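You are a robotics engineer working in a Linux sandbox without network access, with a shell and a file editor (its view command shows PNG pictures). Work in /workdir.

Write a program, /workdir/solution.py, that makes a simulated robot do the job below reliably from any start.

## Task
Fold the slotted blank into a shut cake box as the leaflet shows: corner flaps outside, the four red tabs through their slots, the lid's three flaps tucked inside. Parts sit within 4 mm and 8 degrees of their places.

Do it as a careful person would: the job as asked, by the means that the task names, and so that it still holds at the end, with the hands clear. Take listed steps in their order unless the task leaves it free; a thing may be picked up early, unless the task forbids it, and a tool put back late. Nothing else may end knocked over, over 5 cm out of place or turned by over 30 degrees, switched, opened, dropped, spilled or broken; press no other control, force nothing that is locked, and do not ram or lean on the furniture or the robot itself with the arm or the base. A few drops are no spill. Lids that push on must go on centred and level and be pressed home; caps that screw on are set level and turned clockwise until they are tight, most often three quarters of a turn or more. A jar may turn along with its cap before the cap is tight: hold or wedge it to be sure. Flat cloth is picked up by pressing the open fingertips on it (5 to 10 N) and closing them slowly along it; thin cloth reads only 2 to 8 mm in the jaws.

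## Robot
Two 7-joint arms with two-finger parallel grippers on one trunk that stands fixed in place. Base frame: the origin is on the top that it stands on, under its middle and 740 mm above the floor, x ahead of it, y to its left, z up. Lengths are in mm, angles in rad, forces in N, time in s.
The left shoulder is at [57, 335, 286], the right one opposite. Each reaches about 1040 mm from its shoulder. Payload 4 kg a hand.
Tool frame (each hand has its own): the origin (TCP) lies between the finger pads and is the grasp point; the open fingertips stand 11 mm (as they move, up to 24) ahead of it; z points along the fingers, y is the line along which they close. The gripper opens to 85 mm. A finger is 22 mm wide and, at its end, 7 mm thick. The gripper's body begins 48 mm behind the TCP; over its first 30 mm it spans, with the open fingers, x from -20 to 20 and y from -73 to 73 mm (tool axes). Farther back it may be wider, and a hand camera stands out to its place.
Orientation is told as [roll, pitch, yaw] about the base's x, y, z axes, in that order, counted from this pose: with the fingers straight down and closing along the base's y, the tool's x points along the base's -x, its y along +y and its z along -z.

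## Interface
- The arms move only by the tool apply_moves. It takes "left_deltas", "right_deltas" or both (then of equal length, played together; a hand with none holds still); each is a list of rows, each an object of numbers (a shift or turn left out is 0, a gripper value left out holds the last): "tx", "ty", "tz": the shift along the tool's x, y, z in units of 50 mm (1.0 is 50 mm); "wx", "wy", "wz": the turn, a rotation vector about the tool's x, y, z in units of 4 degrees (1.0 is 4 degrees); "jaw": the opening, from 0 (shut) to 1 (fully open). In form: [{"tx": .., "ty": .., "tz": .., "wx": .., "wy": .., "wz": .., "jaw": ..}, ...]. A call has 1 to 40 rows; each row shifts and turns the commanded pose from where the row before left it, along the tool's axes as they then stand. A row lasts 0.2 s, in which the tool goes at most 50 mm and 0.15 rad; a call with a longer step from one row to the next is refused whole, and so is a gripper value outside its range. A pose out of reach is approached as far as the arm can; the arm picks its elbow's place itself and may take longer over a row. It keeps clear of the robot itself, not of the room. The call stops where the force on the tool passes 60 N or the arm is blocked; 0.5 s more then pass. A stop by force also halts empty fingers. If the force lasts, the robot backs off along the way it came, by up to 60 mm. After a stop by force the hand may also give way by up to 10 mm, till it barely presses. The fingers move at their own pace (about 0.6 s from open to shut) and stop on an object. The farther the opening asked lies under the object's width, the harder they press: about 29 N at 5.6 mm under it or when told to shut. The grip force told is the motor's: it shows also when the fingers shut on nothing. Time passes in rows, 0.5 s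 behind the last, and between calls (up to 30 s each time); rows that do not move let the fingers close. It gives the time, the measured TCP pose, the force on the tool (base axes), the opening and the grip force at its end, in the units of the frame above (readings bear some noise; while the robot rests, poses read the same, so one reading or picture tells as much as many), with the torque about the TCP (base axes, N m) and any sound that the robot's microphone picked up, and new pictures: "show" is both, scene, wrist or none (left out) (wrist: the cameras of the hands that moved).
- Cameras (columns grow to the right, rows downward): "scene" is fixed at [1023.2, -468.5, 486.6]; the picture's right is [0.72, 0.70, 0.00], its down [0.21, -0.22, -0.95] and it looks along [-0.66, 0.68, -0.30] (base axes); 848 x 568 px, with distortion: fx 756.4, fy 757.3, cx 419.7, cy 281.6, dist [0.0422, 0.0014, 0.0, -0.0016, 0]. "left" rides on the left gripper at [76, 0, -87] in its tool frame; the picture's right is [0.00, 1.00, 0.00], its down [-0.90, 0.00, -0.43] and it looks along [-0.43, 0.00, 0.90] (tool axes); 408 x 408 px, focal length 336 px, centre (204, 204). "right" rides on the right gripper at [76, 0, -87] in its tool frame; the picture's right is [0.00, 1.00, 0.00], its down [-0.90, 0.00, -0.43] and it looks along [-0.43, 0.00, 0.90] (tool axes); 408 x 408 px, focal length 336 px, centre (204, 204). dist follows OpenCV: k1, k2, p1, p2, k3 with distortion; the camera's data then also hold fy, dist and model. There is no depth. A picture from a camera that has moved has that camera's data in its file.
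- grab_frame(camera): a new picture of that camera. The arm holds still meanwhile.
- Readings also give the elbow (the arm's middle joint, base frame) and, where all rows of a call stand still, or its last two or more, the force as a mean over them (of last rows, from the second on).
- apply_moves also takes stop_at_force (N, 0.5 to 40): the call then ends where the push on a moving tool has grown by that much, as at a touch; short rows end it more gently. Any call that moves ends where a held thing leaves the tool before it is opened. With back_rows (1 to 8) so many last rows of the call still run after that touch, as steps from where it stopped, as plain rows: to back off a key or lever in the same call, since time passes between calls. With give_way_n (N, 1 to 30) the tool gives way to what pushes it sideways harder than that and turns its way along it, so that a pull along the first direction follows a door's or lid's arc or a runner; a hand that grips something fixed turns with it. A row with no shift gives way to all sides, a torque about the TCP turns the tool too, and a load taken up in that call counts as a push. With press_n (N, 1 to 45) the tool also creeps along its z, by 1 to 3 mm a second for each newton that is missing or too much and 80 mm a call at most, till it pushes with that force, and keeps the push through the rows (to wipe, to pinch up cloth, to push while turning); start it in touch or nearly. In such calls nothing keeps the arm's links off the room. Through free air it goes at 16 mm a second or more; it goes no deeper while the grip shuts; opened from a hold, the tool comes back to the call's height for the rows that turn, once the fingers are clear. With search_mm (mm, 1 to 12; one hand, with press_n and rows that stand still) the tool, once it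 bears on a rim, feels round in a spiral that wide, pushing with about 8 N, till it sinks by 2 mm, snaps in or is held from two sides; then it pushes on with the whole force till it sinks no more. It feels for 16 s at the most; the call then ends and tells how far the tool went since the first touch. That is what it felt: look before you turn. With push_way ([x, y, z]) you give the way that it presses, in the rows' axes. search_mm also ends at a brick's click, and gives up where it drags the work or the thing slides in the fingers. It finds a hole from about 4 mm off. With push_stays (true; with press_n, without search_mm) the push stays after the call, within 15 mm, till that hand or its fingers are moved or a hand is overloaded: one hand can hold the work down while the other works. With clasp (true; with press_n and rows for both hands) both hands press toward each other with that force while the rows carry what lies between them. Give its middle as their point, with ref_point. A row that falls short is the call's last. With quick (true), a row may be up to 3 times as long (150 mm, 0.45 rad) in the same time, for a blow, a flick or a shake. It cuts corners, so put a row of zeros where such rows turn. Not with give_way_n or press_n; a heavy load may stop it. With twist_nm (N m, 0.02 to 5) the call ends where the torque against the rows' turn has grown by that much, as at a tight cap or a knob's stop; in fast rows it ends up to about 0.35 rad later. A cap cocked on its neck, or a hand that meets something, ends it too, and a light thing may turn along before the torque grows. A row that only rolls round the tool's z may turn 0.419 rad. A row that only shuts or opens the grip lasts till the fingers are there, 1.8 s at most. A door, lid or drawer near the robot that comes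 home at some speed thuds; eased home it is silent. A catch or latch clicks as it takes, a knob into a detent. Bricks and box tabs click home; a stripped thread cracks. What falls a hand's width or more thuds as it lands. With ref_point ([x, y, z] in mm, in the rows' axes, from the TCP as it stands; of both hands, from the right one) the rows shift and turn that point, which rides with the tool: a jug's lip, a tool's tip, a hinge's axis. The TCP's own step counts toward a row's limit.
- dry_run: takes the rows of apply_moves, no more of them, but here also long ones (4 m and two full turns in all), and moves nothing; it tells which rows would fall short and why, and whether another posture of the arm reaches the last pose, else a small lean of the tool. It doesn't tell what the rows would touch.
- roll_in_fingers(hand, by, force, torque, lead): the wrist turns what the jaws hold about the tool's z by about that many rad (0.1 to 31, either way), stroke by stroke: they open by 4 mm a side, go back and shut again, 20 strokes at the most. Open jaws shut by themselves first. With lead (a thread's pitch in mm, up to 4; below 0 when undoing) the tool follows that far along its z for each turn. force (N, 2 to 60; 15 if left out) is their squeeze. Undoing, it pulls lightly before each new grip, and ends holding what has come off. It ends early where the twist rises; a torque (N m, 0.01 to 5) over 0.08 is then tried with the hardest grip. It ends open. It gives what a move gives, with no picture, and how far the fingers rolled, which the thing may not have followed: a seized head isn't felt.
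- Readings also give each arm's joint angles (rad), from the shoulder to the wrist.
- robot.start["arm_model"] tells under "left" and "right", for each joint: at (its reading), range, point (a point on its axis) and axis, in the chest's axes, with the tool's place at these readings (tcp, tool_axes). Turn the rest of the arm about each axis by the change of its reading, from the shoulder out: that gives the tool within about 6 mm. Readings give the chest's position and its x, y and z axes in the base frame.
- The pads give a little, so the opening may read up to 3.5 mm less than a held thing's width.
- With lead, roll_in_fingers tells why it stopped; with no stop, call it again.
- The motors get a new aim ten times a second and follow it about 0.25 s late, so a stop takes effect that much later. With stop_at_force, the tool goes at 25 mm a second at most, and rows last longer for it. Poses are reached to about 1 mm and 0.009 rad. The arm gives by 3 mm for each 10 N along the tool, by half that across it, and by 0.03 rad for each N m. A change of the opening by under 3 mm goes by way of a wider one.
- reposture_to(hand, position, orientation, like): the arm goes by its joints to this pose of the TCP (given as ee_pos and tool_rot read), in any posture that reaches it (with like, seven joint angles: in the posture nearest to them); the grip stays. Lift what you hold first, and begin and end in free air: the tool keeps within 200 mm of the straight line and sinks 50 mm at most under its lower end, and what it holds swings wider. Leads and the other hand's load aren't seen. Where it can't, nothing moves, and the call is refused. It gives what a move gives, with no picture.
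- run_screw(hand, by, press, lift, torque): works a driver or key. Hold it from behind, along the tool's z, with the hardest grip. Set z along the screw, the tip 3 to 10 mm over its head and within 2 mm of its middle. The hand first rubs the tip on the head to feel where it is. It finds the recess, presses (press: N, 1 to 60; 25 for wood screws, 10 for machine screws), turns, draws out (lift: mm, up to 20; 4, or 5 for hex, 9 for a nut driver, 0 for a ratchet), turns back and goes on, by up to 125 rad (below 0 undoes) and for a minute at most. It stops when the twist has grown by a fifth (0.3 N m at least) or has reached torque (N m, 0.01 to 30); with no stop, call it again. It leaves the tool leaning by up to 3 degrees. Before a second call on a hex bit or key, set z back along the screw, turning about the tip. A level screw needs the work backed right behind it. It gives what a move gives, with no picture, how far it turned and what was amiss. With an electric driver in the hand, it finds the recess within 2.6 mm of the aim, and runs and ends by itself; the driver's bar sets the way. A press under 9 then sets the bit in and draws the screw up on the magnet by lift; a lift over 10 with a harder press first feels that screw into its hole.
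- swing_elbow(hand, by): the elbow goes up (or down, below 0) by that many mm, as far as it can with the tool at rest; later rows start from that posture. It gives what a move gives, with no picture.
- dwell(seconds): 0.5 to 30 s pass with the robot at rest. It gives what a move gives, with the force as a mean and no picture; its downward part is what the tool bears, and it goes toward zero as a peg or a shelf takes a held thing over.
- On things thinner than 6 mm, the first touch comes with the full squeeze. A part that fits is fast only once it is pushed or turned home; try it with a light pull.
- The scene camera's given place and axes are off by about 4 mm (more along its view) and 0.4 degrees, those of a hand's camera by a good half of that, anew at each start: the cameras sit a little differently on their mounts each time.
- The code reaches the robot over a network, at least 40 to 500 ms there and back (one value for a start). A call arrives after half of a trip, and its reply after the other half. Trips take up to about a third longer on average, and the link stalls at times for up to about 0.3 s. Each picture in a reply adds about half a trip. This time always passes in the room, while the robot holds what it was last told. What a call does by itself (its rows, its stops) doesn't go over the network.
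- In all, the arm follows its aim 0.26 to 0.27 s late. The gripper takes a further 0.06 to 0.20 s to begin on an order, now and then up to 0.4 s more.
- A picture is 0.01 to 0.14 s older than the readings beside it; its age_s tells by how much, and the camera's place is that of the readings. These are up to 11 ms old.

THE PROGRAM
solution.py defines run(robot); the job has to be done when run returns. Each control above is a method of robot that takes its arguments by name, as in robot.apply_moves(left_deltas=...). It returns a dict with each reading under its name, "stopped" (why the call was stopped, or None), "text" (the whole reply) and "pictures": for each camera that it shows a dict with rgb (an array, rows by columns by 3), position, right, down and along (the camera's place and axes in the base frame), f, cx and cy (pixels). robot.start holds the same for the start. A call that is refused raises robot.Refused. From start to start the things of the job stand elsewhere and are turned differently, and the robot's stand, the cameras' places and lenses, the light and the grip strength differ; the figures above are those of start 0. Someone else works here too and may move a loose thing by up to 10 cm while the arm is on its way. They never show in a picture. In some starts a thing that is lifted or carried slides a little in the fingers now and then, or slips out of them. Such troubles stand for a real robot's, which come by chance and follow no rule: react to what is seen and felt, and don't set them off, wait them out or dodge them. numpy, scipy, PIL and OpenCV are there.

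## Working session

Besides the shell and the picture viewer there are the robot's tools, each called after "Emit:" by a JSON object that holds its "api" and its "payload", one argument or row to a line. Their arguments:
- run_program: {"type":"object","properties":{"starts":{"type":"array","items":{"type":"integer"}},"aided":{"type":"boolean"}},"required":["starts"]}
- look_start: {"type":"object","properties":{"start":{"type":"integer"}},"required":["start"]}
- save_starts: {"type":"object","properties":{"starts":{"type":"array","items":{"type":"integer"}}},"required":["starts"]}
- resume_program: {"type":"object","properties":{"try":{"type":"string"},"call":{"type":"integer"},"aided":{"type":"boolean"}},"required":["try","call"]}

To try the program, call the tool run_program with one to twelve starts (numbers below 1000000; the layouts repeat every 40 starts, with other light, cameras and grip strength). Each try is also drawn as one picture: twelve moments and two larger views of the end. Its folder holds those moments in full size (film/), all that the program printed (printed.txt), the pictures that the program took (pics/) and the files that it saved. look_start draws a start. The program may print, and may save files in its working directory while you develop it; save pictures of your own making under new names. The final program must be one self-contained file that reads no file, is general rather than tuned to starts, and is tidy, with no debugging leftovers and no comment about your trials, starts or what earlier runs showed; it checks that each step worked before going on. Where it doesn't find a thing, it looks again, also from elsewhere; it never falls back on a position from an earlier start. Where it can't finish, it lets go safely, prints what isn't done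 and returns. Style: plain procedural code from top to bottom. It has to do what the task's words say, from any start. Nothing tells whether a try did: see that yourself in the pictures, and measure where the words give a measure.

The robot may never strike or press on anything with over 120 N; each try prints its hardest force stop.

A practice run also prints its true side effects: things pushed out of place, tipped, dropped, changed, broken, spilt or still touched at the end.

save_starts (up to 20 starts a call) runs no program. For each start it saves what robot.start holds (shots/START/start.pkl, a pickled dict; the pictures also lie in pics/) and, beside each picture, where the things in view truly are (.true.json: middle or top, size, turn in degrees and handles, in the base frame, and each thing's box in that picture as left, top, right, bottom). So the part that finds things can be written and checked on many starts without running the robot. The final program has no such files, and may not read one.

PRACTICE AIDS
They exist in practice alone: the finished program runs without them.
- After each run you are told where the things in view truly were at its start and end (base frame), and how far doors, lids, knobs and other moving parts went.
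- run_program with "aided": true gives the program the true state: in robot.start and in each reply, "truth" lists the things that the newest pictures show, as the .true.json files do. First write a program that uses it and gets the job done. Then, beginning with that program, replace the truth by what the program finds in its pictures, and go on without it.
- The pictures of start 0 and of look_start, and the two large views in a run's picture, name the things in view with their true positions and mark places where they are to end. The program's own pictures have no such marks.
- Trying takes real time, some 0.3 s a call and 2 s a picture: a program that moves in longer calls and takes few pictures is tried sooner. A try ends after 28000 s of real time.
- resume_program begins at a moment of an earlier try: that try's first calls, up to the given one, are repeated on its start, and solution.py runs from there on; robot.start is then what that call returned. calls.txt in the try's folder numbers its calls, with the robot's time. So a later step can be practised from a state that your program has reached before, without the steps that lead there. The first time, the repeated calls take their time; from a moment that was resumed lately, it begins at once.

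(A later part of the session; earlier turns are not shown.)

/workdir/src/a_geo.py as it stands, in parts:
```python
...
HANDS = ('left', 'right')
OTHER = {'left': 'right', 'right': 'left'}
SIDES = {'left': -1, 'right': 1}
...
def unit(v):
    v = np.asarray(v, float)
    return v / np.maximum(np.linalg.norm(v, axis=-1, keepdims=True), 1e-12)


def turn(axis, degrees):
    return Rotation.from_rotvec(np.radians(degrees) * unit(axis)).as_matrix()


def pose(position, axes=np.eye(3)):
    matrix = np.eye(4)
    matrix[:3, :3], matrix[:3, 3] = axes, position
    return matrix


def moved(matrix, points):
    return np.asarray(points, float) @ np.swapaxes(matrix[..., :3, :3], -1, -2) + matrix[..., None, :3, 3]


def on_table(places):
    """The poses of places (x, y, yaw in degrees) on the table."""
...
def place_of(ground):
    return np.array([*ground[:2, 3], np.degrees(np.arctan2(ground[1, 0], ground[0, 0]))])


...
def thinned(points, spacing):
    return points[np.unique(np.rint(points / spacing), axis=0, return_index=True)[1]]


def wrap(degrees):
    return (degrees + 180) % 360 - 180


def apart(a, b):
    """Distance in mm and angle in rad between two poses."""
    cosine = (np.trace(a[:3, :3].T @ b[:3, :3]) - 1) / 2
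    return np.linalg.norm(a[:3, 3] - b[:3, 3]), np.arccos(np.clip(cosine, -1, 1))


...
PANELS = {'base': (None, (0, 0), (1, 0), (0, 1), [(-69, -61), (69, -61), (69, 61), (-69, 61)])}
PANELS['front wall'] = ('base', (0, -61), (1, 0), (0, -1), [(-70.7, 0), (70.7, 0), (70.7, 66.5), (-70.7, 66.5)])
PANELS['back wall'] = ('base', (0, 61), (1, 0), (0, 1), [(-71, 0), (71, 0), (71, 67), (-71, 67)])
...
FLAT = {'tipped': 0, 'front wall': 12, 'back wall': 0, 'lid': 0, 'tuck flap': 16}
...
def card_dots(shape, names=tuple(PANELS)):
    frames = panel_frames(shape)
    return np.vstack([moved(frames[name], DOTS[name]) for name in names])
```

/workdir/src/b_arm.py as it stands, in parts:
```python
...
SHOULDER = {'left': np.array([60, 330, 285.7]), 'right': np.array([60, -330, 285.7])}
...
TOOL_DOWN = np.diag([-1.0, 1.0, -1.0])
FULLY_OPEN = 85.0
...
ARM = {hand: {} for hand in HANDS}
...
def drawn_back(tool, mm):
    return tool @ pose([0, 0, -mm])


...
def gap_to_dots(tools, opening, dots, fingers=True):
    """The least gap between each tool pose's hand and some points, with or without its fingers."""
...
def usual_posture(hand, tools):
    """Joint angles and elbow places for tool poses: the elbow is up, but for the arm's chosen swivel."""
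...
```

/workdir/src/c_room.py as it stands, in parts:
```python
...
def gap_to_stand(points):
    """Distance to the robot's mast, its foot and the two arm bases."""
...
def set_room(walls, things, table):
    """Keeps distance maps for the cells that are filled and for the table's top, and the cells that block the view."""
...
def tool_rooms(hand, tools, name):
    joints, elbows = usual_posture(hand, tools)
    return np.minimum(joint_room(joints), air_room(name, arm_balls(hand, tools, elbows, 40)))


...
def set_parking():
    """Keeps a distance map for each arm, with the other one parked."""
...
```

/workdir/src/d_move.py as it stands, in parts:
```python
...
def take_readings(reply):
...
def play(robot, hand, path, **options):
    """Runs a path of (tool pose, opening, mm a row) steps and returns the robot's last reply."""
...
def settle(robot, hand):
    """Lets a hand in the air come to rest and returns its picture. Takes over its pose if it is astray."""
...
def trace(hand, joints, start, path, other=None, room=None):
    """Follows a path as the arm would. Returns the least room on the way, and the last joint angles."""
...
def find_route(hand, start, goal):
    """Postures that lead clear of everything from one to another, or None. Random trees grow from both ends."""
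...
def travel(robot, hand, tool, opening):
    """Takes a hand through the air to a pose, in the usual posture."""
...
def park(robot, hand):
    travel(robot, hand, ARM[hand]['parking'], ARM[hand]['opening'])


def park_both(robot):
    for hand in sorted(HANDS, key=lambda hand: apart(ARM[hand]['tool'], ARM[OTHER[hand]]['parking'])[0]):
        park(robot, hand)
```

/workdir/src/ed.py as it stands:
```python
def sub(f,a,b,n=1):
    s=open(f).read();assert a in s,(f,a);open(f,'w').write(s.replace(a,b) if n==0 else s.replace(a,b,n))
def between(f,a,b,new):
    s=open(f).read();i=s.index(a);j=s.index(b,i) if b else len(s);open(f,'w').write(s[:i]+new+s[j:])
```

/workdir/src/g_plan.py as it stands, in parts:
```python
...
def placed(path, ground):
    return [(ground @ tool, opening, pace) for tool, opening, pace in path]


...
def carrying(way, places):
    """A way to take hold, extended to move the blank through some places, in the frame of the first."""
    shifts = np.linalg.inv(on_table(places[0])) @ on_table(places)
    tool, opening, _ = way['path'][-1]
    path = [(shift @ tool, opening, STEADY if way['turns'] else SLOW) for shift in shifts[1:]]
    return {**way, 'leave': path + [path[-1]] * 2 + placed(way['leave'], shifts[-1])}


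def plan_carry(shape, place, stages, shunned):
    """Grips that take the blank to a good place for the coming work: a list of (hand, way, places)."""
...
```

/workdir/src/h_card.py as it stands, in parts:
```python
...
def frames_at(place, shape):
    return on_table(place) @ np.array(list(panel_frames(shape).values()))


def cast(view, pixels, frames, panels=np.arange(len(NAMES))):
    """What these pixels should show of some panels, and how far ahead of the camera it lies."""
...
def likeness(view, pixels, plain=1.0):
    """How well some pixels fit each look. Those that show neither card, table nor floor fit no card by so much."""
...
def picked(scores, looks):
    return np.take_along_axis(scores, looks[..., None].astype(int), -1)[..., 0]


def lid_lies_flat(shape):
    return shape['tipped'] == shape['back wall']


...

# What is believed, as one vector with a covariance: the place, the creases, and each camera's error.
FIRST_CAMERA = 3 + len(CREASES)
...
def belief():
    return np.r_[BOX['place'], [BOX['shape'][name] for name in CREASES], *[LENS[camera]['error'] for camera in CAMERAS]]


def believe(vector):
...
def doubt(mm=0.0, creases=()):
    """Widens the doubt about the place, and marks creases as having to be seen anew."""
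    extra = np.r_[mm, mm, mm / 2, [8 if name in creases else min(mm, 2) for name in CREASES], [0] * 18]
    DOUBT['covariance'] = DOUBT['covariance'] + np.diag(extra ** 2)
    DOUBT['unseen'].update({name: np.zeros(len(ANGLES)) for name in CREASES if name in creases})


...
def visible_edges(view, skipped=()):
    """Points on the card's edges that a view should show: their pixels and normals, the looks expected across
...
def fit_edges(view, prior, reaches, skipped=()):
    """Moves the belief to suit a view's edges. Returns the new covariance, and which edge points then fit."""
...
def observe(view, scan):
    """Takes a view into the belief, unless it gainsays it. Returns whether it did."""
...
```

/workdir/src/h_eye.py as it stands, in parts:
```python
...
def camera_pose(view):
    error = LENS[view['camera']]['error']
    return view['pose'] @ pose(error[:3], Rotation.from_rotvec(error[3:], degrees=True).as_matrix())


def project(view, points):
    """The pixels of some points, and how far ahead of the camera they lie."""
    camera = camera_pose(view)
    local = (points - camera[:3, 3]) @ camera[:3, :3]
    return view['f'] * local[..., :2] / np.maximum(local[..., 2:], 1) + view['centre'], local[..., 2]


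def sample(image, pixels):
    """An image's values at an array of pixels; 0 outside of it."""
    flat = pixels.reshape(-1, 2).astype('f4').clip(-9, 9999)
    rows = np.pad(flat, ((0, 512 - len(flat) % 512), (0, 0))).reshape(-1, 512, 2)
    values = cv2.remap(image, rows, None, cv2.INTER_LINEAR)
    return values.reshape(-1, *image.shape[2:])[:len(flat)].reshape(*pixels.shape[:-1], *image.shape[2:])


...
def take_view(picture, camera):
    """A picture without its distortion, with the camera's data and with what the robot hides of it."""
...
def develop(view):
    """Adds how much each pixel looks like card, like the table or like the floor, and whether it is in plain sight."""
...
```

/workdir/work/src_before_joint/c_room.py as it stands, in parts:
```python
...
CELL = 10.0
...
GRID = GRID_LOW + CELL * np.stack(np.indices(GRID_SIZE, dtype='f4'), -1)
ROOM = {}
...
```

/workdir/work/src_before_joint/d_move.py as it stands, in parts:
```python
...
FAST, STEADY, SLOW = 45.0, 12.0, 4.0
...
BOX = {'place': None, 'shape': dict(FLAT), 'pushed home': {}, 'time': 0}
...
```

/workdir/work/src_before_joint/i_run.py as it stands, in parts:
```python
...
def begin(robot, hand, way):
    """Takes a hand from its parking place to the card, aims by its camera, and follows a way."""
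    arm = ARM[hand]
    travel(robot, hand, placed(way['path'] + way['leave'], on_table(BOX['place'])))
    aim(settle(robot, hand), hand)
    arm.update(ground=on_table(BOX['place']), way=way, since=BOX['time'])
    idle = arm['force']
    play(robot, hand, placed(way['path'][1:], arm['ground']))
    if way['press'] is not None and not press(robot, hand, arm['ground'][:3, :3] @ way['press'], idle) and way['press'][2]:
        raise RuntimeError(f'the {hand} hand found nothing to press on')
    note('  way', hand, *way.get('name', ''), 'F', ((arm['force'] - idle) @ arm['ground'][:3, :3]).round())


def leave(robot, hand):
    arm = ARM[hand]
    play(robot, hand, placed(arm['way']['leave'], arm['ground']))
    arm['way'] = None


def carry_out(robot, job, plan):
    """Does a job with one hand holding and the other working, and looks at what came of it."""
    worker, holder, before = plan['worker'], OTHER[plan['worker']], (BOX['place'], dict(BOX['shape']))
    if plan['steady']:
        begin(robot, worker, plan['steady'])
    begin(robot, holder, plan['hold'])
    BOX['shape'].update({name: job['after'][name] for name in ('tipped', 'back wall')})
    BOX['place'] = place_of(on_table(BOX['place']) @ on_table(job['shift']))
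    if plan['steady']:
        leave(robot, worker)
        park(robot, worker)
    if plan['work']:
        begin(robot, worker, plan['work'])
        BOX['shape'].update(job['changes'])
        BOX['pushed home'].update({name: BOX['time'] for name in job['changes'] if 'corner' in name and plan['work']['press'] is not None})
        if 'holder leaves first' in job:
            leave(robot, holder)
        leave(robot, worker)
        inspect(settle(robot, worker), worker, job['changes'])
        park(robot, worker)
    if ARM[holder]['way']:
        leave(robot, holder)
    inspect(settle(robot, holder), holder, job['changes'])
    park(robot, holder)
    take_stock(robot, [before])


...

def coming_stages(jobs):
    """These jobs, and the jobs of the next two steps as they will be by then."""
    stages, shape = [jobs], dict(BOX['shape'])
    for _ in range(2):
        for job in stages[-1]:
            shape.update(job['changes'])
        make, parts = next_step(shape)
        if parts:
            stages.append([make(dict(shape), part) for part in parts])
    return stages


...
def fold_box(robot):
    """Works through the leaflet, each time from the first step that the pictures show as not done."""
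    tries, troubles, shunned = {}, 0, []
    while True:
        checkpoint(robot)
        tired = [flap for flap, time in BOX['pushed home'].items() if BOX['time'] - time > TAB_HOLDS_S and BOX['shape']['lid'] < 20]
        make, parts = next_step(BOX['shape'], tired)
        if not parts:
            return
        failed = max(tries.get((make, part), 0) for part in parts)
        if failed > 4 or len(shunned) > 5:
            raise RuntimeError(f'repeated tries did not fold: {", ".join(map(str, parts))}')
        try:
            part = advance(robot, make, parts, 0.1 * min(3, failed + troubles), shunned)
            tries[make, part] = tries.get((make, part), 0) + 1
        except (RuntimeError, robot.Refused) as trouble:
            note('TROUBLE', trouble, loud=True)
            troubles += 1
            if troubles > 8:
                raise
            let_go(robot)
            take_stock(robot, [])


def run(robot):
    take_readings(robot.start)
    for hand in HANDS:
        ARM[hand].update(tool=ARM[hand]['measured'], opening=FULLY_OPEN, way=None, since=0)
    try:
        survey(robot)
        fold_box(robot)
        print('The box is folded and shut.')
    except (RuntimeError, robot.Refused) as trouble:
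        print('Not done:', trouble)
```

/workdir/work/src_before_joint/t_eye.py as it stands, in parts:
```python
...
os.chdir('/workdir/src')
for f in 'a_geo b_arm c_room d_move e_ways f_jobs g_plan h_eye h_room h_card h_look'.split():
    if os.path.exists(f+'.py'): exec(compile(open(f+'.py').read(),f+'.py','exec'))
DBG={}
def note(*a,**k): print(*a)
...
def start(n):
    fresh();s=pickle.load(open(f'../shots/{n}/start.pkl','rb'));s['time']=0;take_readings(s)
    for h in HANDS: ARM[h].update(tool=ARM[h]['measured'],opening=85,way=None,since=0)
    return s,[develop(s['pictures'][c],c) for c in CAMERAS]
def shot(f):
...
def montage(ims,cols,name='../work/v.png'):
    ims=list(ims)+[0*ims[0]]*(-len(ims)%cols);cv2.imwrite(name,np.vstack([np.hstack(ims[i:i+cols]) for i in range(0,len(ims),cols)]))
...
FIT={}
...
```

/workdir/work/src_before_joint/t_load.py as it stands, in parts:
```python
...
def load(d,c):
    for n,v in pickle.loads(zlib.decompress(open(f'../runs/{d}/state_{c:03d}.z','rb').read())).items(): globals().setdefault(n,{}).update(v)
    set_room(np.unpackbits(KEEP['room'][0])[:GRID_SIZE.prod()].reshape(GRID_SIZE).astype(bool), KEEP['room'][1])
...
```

View /workdir/work/v.png

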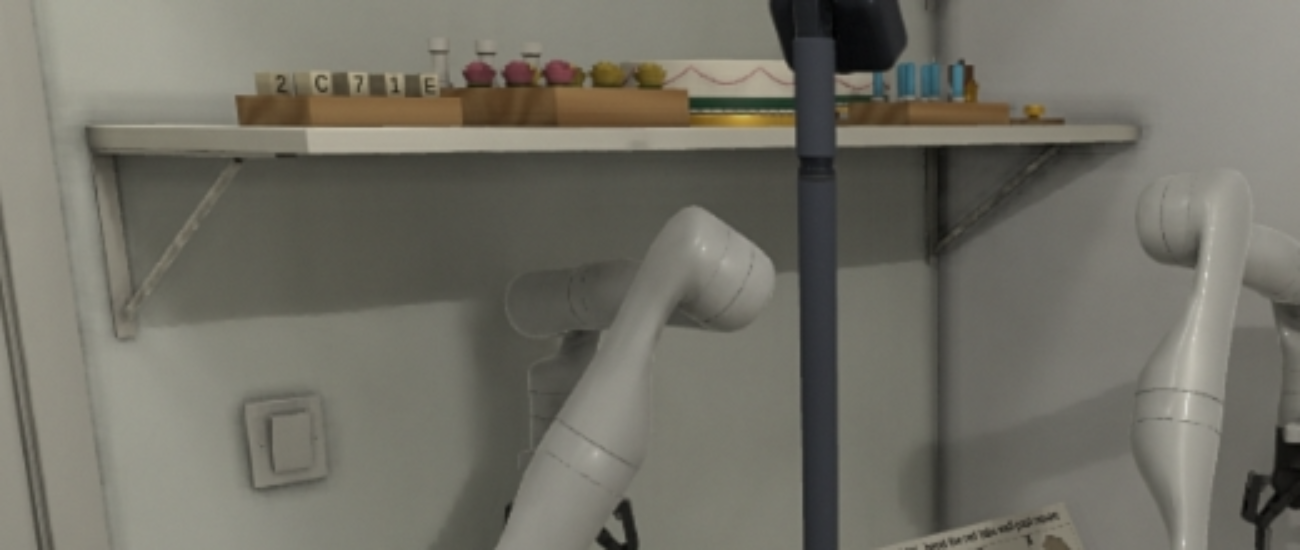

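```bash
cd /workdir/src; cat > h_room.py <<'E'


# ---------------------------------------------------------------- seeing the room
#
# The table stands in a corner, with a wall along its back and one at its right end.
# A shelf with a bracket at each end hangs on the wall at its back.

TABLE_HALF = np.array([625, 400])
SHELF_HEIGHT, SHELF_DEPTH = 738, 340
THINGS_HEIGHT = 280


def in_walls(local, margin=0):
    """Whether points in the table's frame lie in the walls, the shelf or its brackets."""
    x, ahead, under = local[..., 0] + margin, TABLE_HALF[1] - local[..., 1] - margin, SHELF_HEIGHT - local[..., 2] - margin
    return ((ahead < 0) | (x > TABLE_HALF[0]) | (ahead < SHELF_DEPTH) & (under < 0)
            | (np.abs(local[..., 0]) > TABLE_HALF[0] - 50) & (ahead + under < 220))


def find_table(views):
    """The pose of the table's top: x along it, y toward its back."""
    plane = 8.0 * (np.moveaxis(np.mgrid[:321, :321][::-1], 0, -1) - 160)
    votes, colours = np.zeros(plane.shape[:2], 'f4'), np.zeros((*plane.shape[:2], 4))
    for view in views:
        pixels, depths = project(view, np.pad(plane, ((0, 0), (0, 0), (0, 1))))
        pixels[depths < 50] = -9
        table, floor, seen, looks = (sample(view[name], pixels) for name in ('table', 'floor', 'open', 'looks'))
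        votes += table - (0.15 * seen * looks[..., NOTHING] + 0.6 * floor) * (1 - table)
        colours += looks
    votes = votes.clip(-1, 1)
    feet, best = np.array([[0, 0], SHOULDER['left'][:2], SHOULDER['right'][:2]]), (-np.inf, None)
    for yaw in range(180):
        turned = cv2.warpAffine(votes, cv2.getRotationMatrix2D((160, 160), yaw, 1), (321, 321))
        scores = cv2.blur(turned, (TABLE_HALF // 4 | 1).tolist(), borderType=cv2.BORDER_CONSTANT)
        for foot in feet @ turn(Z, yaw)[:2, :2]:
            scores[(np.abs(plane - foot) > TABLE_HALF - 20).any(-1)] = -np.inf
        if scores.max() > best[0]:
            best = scores.max(), on_table([0, 0, yaw]) @ pose([*plane.reshape(-1, 2)[np.argmax(scores)], 0])
    local = (plane - best[1][:2, 3]) @ best[1][:2, :2]
    on_top = (np.abs(local) < TABLE_HALF).all(-1)
    # The green things stand farther back than the blank.
    ahead, behind = (np.average(local[..., 1], weights=on_top * colours[..., look] + 1e-9) for look in (TAN, GREEN))
    return best[1] @ on_table([0, 0, 180 * (ahead > behind)])


def clear_pixels(view):
    """The pixels that look all the way to the table, the floor or the blank, with the narrow shadows between them."""
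    clear = view['table'] + view['floor'] > 0.5
    if BOX['place'] is not None and view['blank here']:
        pixels = np.moveaxis(np.indices(clear.shape, 'f4')[::-1], 0, -1)
        clear |= (cast(view, pixels, frames_at(BOX['place'], BOX['shape']))[0] > 0) & (view['looks'][..., NOTHING] < 0.5)
    bright = view['rgb'][..., 1] > np.percentile(view['rgb'][..., 1][clear], 60) if clear.any() else True
    clear = ndimage.binary_opening(clear, iterations=2)
    narrow = ndimage.binary_closing(clear, iterations=4) | ndimage.binary_closing(clear, iterations=12) & ~bright
    return ndimage.binary_erosion(clear | narrow & (view['fingers'] == 0), iterations=3).astype('f4')


def map_room(views, hands):
    """Finds the table, and counts as filled what no view sees through, unless the robot itself was or is there."""
    ROOM['screens'] = thinned(GRID[np.abs(gap_to_stand(GRID)) < 6], 2 * CELL)
    views = [develop(view) for view in views]
    local = moved(np.linalg.inv(find_table(views)).astype('f4'), GRID)
    table = (np.abs(local[:, :, 0, :2]) < TABLE_HALF - 10).all(-1)
    things = table[..., None] & (GRID[..., 2] < THINGS_HEIGHT)
    cells = GRID[things]
    filled, seen = np.ones(len(cells), bool), np.zeros(len(cells))
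    for view in views:
        pixels, depths = project(view, cells)
        filled &= (sample(clear_pixels(view), pixels) < 0.9) | (depths < 30)
        seen += (sample(view['open'], pixels) > 0.9) & (depths > 30)
    filled &= (gap_to_stand(cells) > 110) | (seen > 1) & (gap_to_stand(cells) > 25)
    for centre in hands:
        filled &= (np.linalg.norm(cells[:, :2] - centre[:2], axis=1) > 75) | (cells[:, 2] < centre[2] - 30)
    if BOX['place'] is not None:
        filled &= cKDTree(moved(on_table(BOX['place']), card_dots(BOX['shape']))).query(cells, distance_upper_bound=30)[0] > 14
    things[things] = filled
    labels = ndimage.label(things)[0]
    things &= (np.bincount(labels.ravel()) > 60)[labels]
    note_room(local, things, views)
    set_room(in_walls(local), things, table)
    set_parking()
E
cat > h_look.py <<'E'


# ---------------------------------------------------------------- looking for the blank, and at it

VIEW_AXES = [turn(Z, toward) @ turn(Y, lean) @ turn(Z, roll) @ TOOL_DOWN
             for lean in (0, 22) for toward in range(0, 360, 60) for roll in range(0, 360, 45) if lean or not toward]
SURVEY_SPOTS = ((230, 150), (60, 190), (420, 130))
FACE_SPOTS = np.argwhere(FACES[:, 2, 8::44, 8::44])


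def place_match(view, place, shifts):
    """How much of the card's visible surface fits a view, with the blank shifted from a place by each of some shifts."""
    frames, eye = frames_at(place, BOX['shape'])[FACE_SPOTS[:, 0]], camera_pose(view)[:3, 3]
    spots = np.pad(CANVAS_LOW + (8 + 44 * FACE_SPOTS[:, :0:-1]) / CANVAS_SCALE, ((0, 0), (0, 1)))
    points = moved(frames, spots[:, None])[:, 0]
    pixels, depths = project(view, points)
    looks, nearest = cast(view, pixels, frames_at(place, BOX['shape']))
    shown = (nearest > depths - 4) & (looks > 0) & (depths > 60)
    weights = np.abs((unit(points - eye) * frames[:, :3, 2]).sum(1))[shown]
    scores = likeness(view, project(view, points[shown] + shifts[:, None])[0], 0.15)
    return (2 * picked(scores, looks[None, shown]) - scores[..., :PRINTED].sum(-1)) @ weights


def likely_places(views, near, reach, step, yaws, count):
    """The places on a grid that fit the views best, each turned well away from the others."""
    shifts = np.array(list(itertools.product(*[np.arange(-reach, reach + 1, step)] * 2, [0])), 'f4')
    scores = np.array([sum(place_match(view, [*near[:2], yaw], shifts) for view in views) for yaw in yaws])
    places = []
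    for _ in range(count):
        yaw, shift = np.unravel_index(np.argmax(scores), scores.shape)
        places.append(np.array([*near[:2] + shifts[shift, :2], yaws[yaw]]))
        scores[np.abs(wrap(yaws - yaws[yaw])) < 30] = -np.inf
    return places


def tannest_spot(views):
    spots = GRID[:, :, 0]
    tan = sum(sample(view['looks'], project(view, spots)[0])[..., TAN] for view in views).clip(0, 1) * (ROOM['table'][..., 0] > 0)
    return spots[np.unravel_index(np.argmax(ndimage.gaussian_filter(tan, 8)), tan.shape)]


def find_blank(views, guesses):
    """Searches the views for the blank, in the shapes and near the places guessed. Returns whether it was found."""
    errors, covariance, found = belief()[FIRST_CAMERA:], DOUBT['covariance'].copy(), []
    covariance[:3], covariance[:, :3] = 0, 0
    covariance[:3, :3] = np.diag(FIRST_DOUBT[:3] ** 2)
    for near, shape in guesses:
        BOX['shape'] = dict(shape)
        for place in likely_places(views, near, 156, 13, np.arange(0.0, 360, 8), 3):
            BOX['shape'], DOUBT['covariance'] = dict(shape), covariance
            BOX['place'] = likely_places(views, place, 20, 4, place[2] + np.arange(-8, 9, 2), 1)[0]
            believe(np.r_[belief()[:FIRST_CAMERA], errors])
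            start, score = (BOX['place'], dict(shape)), 0
            for view in views:
                DOUBT['covariance'], fitting = fit_edges(view, belief(), (14, 7, 3), DOUBT['unseen'])
                score += fitting.sum() - 0.4 * (~fitting).sum()
            note('      candidate', BOX['place'].round(), shape['tipped'], round(score))
            found.append((score, *start))
            believe(np.r_[belief()[:FIRST_CAMERA], errors])
    score, BOX['place'], BOX['shape'] = max(found, key=lambda candidate: candidate[0])
    DOUBT['covariance'] = covariance
    return score > 40 and sum(observe(view, True) for view in views) > len(views) / 2


def scene_view(robot):
    return develop(take_view(robot.grab_frame(camera='scene')['pictures']['scene'], 'scene'))


def hand_view(robot, hand):
    return develop(take_view(settle(robot, hand), hand))


def view_poses(hand, spot, distance):
    """The tool poses that an arm can take to look down its fingers at a spot, and the room that it has there."""
    tools = np.array([drawn_back(pose(spot, axes), distance) for axes in VIEW_AXES])
    rooms = tool_rooms(hand, tools, hand)
    if BOX['place'] is not None:
        dots = moved(on_table(BOX['place']), card_dots(BOX['shape'])[::3])
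        rooms = np.minimum(rooms, (gap_to_dots(tools, FULLY_OPEN, dots) - 20) / 20)
    return tools[rooms > 0.2], rooms[rooms > 0.2].clip(0, 0.7)


def unlike(tools, used):
    return np.array([min([apart(tool, other)[1] for other in used], default=0) for tool in tools])


def view_from(robot, hand, spot, distance, used):
    """A view of a spot, turned as unlike the used poses as the arm allows; None if it is out of reach."""
    tools, rooms = view_poses(hand, spot, distance)
    if not len(tools):
        return None
    used.append(tools[np.argmax(2 * rooms + unlike(tools, used).clip(0, 2))])
    travel(robot, hand, used[-1], FULLY_OPEN)
    return hand_view(robot, hand)


def look_round(robot, spots, distance):
    """Views of some spots by whichever hands can get there, and the scene camera's with both hands parked."""
    views = []
    for hand in HANDS:
        used = [ARM[hand]['parking']]
        views += [hand_view(robot, hand)] + [view_from(robot, hand, spot, distance, used) for spot in spots[hand]]
        park(robot, hand)
    return [scene_view(robot)] + [view for view in views if view]


def survey(robot, views, guesses):
    """Looks round the table, finds the blank and maps the room."""
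    hands = [ARM[hand]['measured'][:3, 3] for hand in HANDS]
    for shift in (0, 60, -50):
        park_both(robot)
        fresh = look_round(robot, {hand: [np.array([x + shift, -SIDES[hand] * (y + shift), 0]) for x, y in SURVEY_SPOTS]
                                   for hand in HANDS}, 335)
        views, fresh = views + fresh, [develop(view) for view in fresh]
        best = sorted(fresh, key=lambda view: -(view['camera'] == 'scene') - view['looks'][..., TAN].mean())[:4]
        found = find_blank(best, guesses + [(tannest_spot(fresh), BOX['shape'])])
        map_room(views, fresh * found, hands)
        if found:
            return park_both(robot)
    raise RuntimeError('the blank was not found')


def calibrate(robot, hand):
    """Looks at the blank from several sides, which tells how the hand's camera sits on its mount."""
    used = LENS[hand].setdefault('sides', [])
    for distance in (260, 140, 260, 140)[len(used):]:
        view = view_from(robot, hand, moved(on_table(BOX['place']), [[0, 30, 0]])[0], distance, used)
        if view and not observe(view, False):
            raise RuntimeError('the blank is not where it was')
    park(robot, hand)


def aim(robot, hand):
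    """Finds the blank anew from just above it."""
    place = BOX['place']
    doubt(2)
    if not observe(hand_view(robot, hand), False) or np.abs(BOX['place'] - place).max() > 10:
        raise RuntimeError('the blank is not where it was')


def inspect(robot, hand):
    doubt(1.5)
    observe(hand_view(robot, hand), True)


def look_closer(robot, crease, used):
    """Takes the view that promises to tell most about a crease. Returns whether it suits the belief."""
    index, best = 3 + CREASES.index(crease), (np.inf, None, None)
    spot = moved(frames_at(BOX['place'], BOX['shape'])[index - 2], [MIDDLES[index - 2]])[0]
    if crease == 'back wall' and lid_lies_flat(BOX['shape']):
        spot, index = np.array([*BOX['place'][:2], 60]), 3 + CREASES.index('front wall')
    for hand in HANDS:
        tools, rooms = view_poses(hand, spot, 130)
        for tool, room, novel in list(zip(tools, rooms, unlike(tools, used)))[::len(tools) // 20 + 1]:
            view = {'camera': hand, 'pose': tool @ CAMERA_MOUNT, 'f': 336, 'centre': 204, 'open': np.ones((330, 408), 'f4')}
            jacobian, weights = visible_edges(view)[3:]
            variance = np.linalg.inv(np.diag(1 / FIRST_DOUBT ** 2 / 9) + jacobian.T * weights @ jacobian)[index, index]
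            best = min(best, (np.log(variance) - min(novel, 1.2) - room, hand, tool), key=lambda choice: choice[0])
    _, hand, tool = best
    if hand is None:
        return True
    used.append(tool)
    travel(robot, hand, tool, FULLY_OPEN)
    doubt(0.5)
    suits = observe(hand_view(robot, hand), True)
    park(robot, hand)
    return suits


def take_stock(robot, guesses):
    """With the hands parked, finds the blank again and looks at every crease that is still in doubt."""
    doubt(1)
    guesses, view = [(BOX['place'], BOX['shape'])] + guesses, scene_view(robot)
    if not observe(view, True):
        if not find_blank([view] + [hand_view(robot, hand) for hand in HANDS], guesses):
            BOX['place'], BOX['shape'] = guesses[0]
            survey(robot, [], guesses)
    used, misfits = [], 0
    while DOUBT['unseen'] and len(used) < 6:
        crease = min(DOUBT['unseen'], key=CREASES.index)
        for _ in range(2):
            if crease in DOUBT['unseen']:
                misfits += not look_closer(robot, crease, used)
        DOUBT['unseen'].pop(crease, None)
        if misfits > 1:
            return survey(robot, [], guesses)
    DOUBT['unseen'].clear()
E
python3 - <<'E'
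from ed import *
sub('h_room.py','''def clear_pixels(view):''','''def clear_pixels(view, with_blank):''')
sub('h_room.py',"    if BOX['place'] is not None and view['blank here']:","    if with_blank:")
sub('h_room.py',"def map_room(views, hands):","def map_room(views, with_blank, hands):")
sub('h_room.py',"clear_pixels(view), pixels)","clear_pixels(view, any(view is other for other in with_blank)), pixels)")
sub('h_room.py',"    if BOX['place'] is not None:\n        filled &=","    if with_blank:\n        filled &=")
sub('i_run.py','''    travel(robot, hand, placed(way['path'] + way['leave'], on_table(BOX['place'])))
    aim(settle(robot, hand), hand)
''','''    travel(robot, hand, *placed(way['path'], on_table(BOX['place']))[0][:2])
    aim(robot, hand)
''')
between('i_run.py',"def carry_out(","def coming_stages(",'''def expect(changes):
    """Takes it that some creases were turned as planned, until the pictures tell, and doubts the tabs on them."""
    BOX['shape'] = {**BOX['shape'], **changes}
    tabs = [name.replace('corner flap', 'tab') for name, angle in changes.items() if 'corner' in name and angle < 80]
    doubt(1.5, [*changes, *tabs])


def carry_out(robot, job, plan):
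    """Does a job with one hand holding and the other working, and looks at what came of it."""
    worker, holder, before = plan['worker'], OTHER[plan['worker']], (BOX['place'], BOX['shape'])
    if plan['steady']:
        begin(robot, worker, plan['steady'])
    begin(robot, holder, plan['hold'])
    if 'tipped' in job['changes']:
        expect({name: job['after'][name] for name in ('tipped', 'back wall')})
        BOX['place'] = place_of(on_table(BOX['place']) @ on_table(job['shift']))
        doubt(3)
    if plan['steady']:
        leave(robot, worker)
        park(robot, worker)
    if plan['work']:
        begin(robot, worker, plan['work'])
        expect(job['changes'])
        BOX['pushed home'].update({name: BOX['time'] for name in job['changes'] if 'corner' in name and plan['work']['press'] is not None})
        if 'holder leaves first' in job:
            leave(robot, holder)
        leave(robot, worker)
        inspect(robot, worker)
        park(robot, worker)
    if ARM[holder]['way']:
        leave(robot, holder)
    inspect(robot, holder)
    park(robot, holder)
    take_stock(robot, [before] * ('tipped' in job['changes']))


def relocate(robot, stages, shunned):
    """Moves the blank to where both hands can do the coming work."""
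    for hand, way, track in plan_carry(BOX['shape'], BOX['place'], stages, shunned):
        note('carry', hand, 'pinch' if way['turns'] else 'drag', track[0].round(), '->', track[-1].round())
        before, error = (BOX['place'], BOX['shape']), BOX['place'] - track[0]
        error[2] = wrap(error[2])
        if np.abs(error).max() > 15:
            return
        track = track + error * np.linspace([1, 1, 1], [0, 0, not way['turns']], len(track))
        begin(robot, hand, carrying(way, track))
        BOX['place'] = track[-1]
        doubt(6)
        leave(robot, hand)
        inspect(robot, hand)
        park(robot, hand)
        take_stock(robot, [before])


def let_go(robot):
    """Takes both hands off the card, straight back along their fingers, and parks them."""
    for hand in sorted(HANDS, key=lambda hand: -ARM[hand]['since']):
        arm = ARM[hand]
        if arm['way']:
            opening, arm['way'] = arm['way']['opening'], None
            play(robot, hand, [(arm['tool'], opening, SLOW)] * 2 + [(drawn_back(arm['tool'], 90), opening, STEADY)])
    park_both(robot)


''')
sub('i_run.py',"            take_stock(robot, [])","            doubt(4)\n            take_stock(robot, [])")
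between('i_run.py',"def run(robot)",None,'''def wake_up(robot):
    """Maps the room from the first pictures, lifts the hands over what stands on the table and looks round."""
    take_readings(robot.start)
    for hand in HANDS:
        ARM[hand].update(tool=ARM[hand]['measured'], opening=FULLY_OPEN, way=None, since=0)
    views = [take_view(robot.start['pictures'][camera], camera) for camera in CAMERAS]
    map_room(views, [], [ARM[hand]['tool'][:3, 3] for hand in HANDS])
    for hand in HANDS:
        arm = ARM[hand]
        room = trace(hand, arm['joints'], arm['tool'], [(arm['tool'], FULLY_OPEN, FAST)], room='fixed')[0]
        for rise in np.arange(320 - arm['tool'][2, 3], 10, -20):
            path = [(pose(rise * Z) @ arm['tool'], FULLY_OPEN, FAST)]
            if trace(hand, arm['joints'], arm['tool'], path, room='fixed')[0] >= min(room, 0.1):
                play(robot, hand, path)
                break
    survey(robot, views, [])


def run(robot):
    try:
        wake_up(robot)
        fold_box(robot)
        print('The box is folded and shut.')
    except (RuntimeError, robot.Refused) as trouble:
        print('Not done:', trouble)
        try:
            let_go(robot)
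        except (RuntimeError, robot.Refused) as trouble:
            print('The hands are off the card, but not parked:', trouble)
''')
sub('t_eye.py',"h_eye h_room h_card h_look","h_eye h_card h_room h_look")
E
cat >> t_eye.py <<'E'
def note_room(local,things,views): DBG.update(local=local,things=things)
def room_picture(n,size=2):
    h=(DBG['things']*(GRID[...,2]+10)).max(2);im=np.dstack([(ROOM['table'][...,0]>0)*90+0*h,h*.9,h*.9]).astype('u1');im[in_walls(DBG['local'][:,:,10])]=(60,60,60);im[(gap_to_stand(GRID[:,:,5])<0)]=(255,0,255)
    im=cv2.resize(im[::-1,::-1],None,fx=size,fy=size,interpolation=0).copy()
    def P(p): return [int((150.5-(p[1]+750)/10)*size),int((105.5-(p[0]+350)/10)*size)]
    if BOX['place'] is not None:
        for p in moved(on_table(BOX['place']),card_dots(BOX['shape'])[::4]): cv2.circle(im,P(p),1,(0,140,255),-1)
    for t in things(n%40).values():
        if 'leaflet' in t['name']: cv2.polylines(im,[np.array([P(p) for p in moved(on_table([*t['centre'][:2],t['yaw']]),[(210,98,0),(210,-98,0),(-210,-98,0),(-210,98,0)])])],True,(0,0,255))
        if 'shirt' in t['name']: cv2.circle(im,P(t['centre']),10*size,(0,200,0))
    for h in HANDS: cv2.circle(im,P(ARM[h]['parking']),0) if 0 else cv2.circle(im,P(ARM[h]['parking'][:3,3]),4,(255,255,255),-1)
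    cv2.putText(im,str(n),(4,20),0,.6,(255,255,255),2);return im
E
sed -i "s/return s,\[develop(s\['pictures'\]\[c\],c) for c in CAMERAS\]/return s,[take_view(s['pictures'][c],c) for c in CAMERAS]/" t_eye.py
cat > t1.py <<'E'
from t_eye import *
import t_eye
ims=[];T=pickle.load(open('../work/tables.pkl','rb'));t_eye.note=lambda *a,**k: L.append(a) if a[0]=='posture' else 0
for n in map(int,sys.argv[2:]):
    L=[];BOX.update(place=None,shape=dict(FLAT));DOUBT.update(covariance=np.diag(FIRST_DOUBT**2),unseen={});s,views=start(n);t=time.time();map_room(views,[],[ARM[h]['tool'][:3,3] for h in HANDS]);t1=time.time()
    g=find_table(views);R=[]
    for h in HANDS:
        ARM[h]['tool']=ARM[h]['measured'];t2=time.time();r=find_route(h,ARM[h]['joints'],usual_posture(h,ARM[h]['parking'])[0]);R.append((r and len(r),round(time.time()-t2)))
    t2=time.time();ok=find_blank(views[:1],[(tannest_spot(views[:1]),FLAT)]);b=things(n)['sturdy cake box'];e=BOX['place']-[*b['centre'][:2],b['yaw']];e[2]=wrap(e[2])
    print(n,'table',(place_of(g)-place_of(T[n])).round(),[(l[2],l[3],l[4].round().tolist(),float(l[6])) for l in L],R,ok,FIT['t'],e.round(),'%.0f %.0f'%(t1-t,time.time()-t2),flush=True);ims.append(room_picture(n))
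montage(ims,5,sys.argv[1])
E
export OMP_NUM_THREADS=1; python3 t1.py ../work/v1.png $(seq 0 19) > ../work/o1.txt 2>&1 & python3 t1.py ../work/v2.png $(seq 20 39) > ../work/o2.txt 2>&1; wait; cat ../work/o1.txt ../work/o2.txt | sed 's/\.0\b//g'
```

```text
Traceback (most recent call last):
  File "/workdir/src/t1.py", line 9, in <module>
    t2=time.time();ok=find_blank(views[:1],[(tannest_spot(views[:1]),FLAT)]);b=things(n)['sturdy cake box'];e=BOX['place']-[*b['centre'][:2],b['yaw']];e[2]=wrap(e[2])
                      ~~~~~~~~~~^^^^^^^^^^^^^^^^^^^^^^^^^^^^^^^^^^^^^^^^^^^^
  File "h_look.py", line 52, in find_blank
    believe(np.r_[belief()[:FIRST_CAMERA], errors])
    ~~~~~~~^^^^^^^^^^^^^^^^^^^^^^^^^^^^^^^^^^^^^^^^
  File "h_card.py", line 119, in believe
    for camera, error in zip(CAMERAS, vector[FIRST_CAMERA:].reshape(-1, 6)):
                                      ~~~~~~~~~~~~~~~~~~~~~~~~~~~~~^^^^^^^
ValueError: cannot reshape array of size 16 into shape (6)
Traceback (most recent call last):
  File "/workdir/src/t1.py", line 9, in <module>
    t2=time.time();ok=find_blank(views[:1],[(tannest_spot(views[:1]),FLAT)]);b=things(n)['sturdy cake box'];e=BOX['place']-[*b['centre'][:2],b['yaw']];e[2]=wrap(e[2])
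                      ~~~~~~~~~~^^^^^^^^^^^^^^^^^^^^^^^^^^^^^^^^^^^^^^^^^^^^
  File "h_look.py", line 52, in find_blank
    believe(np.r_[belief()[:FIRST_CAMERA], errors])
    ~~~~~~~^^^^^^^^^^^^^^^^^^^^^^^^^^^^^^^^^^^^^^^^
  File "h_card.py", line 119, in believe
    for camera, error in zip(CAMERAS, vector[FIRST_CAMERA:].reshape(-1, 6)):
                                      ~~~~~~~~~~~~~~~~~~~~~~~~~~~~~^^^^^^^
ValueError: cannot reshape array of size 16 into shape (6)
```

```bash
cd /workdir/src; sed -i 's/errors, covariance, found = belief()\[FIRST_CAMERA:\]/errors, covariance, found = belief()[-18:]/' h_look.py
export OMP_NUM_THREADS=1; python3 t1.py ../work/v1.png $(seq 0 19) > ../work/o1.txt 2>&1 & python3 t1.py ../work/v2.png $(seq 20 39) > ../work/o2.txt 2>&1; wait; cat ../work/o1.txt ../work/o2.txt | sed 's/\.0\b//g'
```

```text
Traceback (most recent call last):
  File "/workdir/src/t1.py", line 9, in <module>
    t2=time.time();ok=find_blank(views[:1],[(tannest_spot(views[:1]),FLAT)]);b=things(n)['sturdy cake box'];e=BOX['place']-[*b['centre'][:2],b['yaw']];e[2]=wrap(e[2])
                      ~~~~~~~~~~^^^^^^^^^^^^^^^^^^^^^^^^^^^^^^^^^^^^^^^^^^^^
  File "h_look.py", line 55, in find_blank
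    DOUBT['covariance'], fitting = fit_edges(view, belief(), (14, 7, 3), DOUBT['unseen'])
                                   ~~~~~~~~~^^^^^^^^^^^^^^^^^^^^^^^^^^^^^^^^^^^^^^^^^^^^^
  File "h_card.py", line 192, in fit_edges
    change = np.linalg.solve(sureness, jacobian.T @ (firm * offsets) + trust @ (prior - start))
numpy._core._exceptions._UFuncInputCastingError: Cannot cast ufunc 'solve1' input 1 from dtype('O') to dtype('float64') with casting rule 'same_kind'
Traceback (most recent call last):
  File "/workdir/src/t1.py", line 9, in <module>
    t2=time.time();ok=find_blank(views[:1],[(tannest_spot(views[:1]),FLAT)]);b=things(n)['sturdy cake box'];e=BOX['place']-[*b['centre'][:2],b['yaw']];e[2]=wrap(e[2])
                      ~~~~~~~~~~^^^^^^^^^^^^^^^^^^^^^^^^^^^^^^^^^^^^^^^^^^^^
  File "h_look.py", line 55, in find_blank
    DOUBT['covariance'], fitting = fit_edges(view, belief(), (14, 7, 3), DOUBT['unseen'])
                                   ~~~~~~~~~^^^^^^^^^^^^^^^^^^^^^^^^^^^^^^^^^^^^^^^^^^^^^
  File "h_card.py", line 192, in fit_edges
    change = np.linalg.solve(sureness, jacobian.T @ (firm * offsets) + trust @ (prior - start))
numpy._core._exceptions._UFuncInputCastingError: Cannot cast ufunc 'solve1' input 1 from dtype('O') to dtype('float64') with casting rule 'same_kind'
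```

```bash
cd /workdir; ls; wc -l src/*.py
```

```text
mk.sh
pics
runs
shots
solution.py
src
start0
work
   144 src/a_geo.py
   144 src/b_arm.py
    89 src/c_room.py
   178 src/d_move.py
    61 src/dev_fake.py
    65 src/dev_log.py
    12 src/dev_room.py
    90 src/dev_truth.py
   253 src/e_ways.py
     4 src/ed.py
   122 src/f_jobs.py
   214 src/g_plan.py
   274 src/h_card.py
   106 src/h_eye.py
   187 src/h_look.py
    81 src/h_room.py
   186 src/i_run.py
    15 src/mk.py
    11 src/t1.py
    11 src/t2.py
    35 src/t3.py
    38 src/t4.py
    12 src/t5.py
    20 src/t6.py
    30 src/t7.py
     7 src/t8.py
    36 src/t_eye.py
    10 src/t_load.py
    15 src/t_plan.py
    24 src/t_tip.py
    57 src/x1.py
    29 src/x2.py
    36 src/x_bench.py
  2596 total
```

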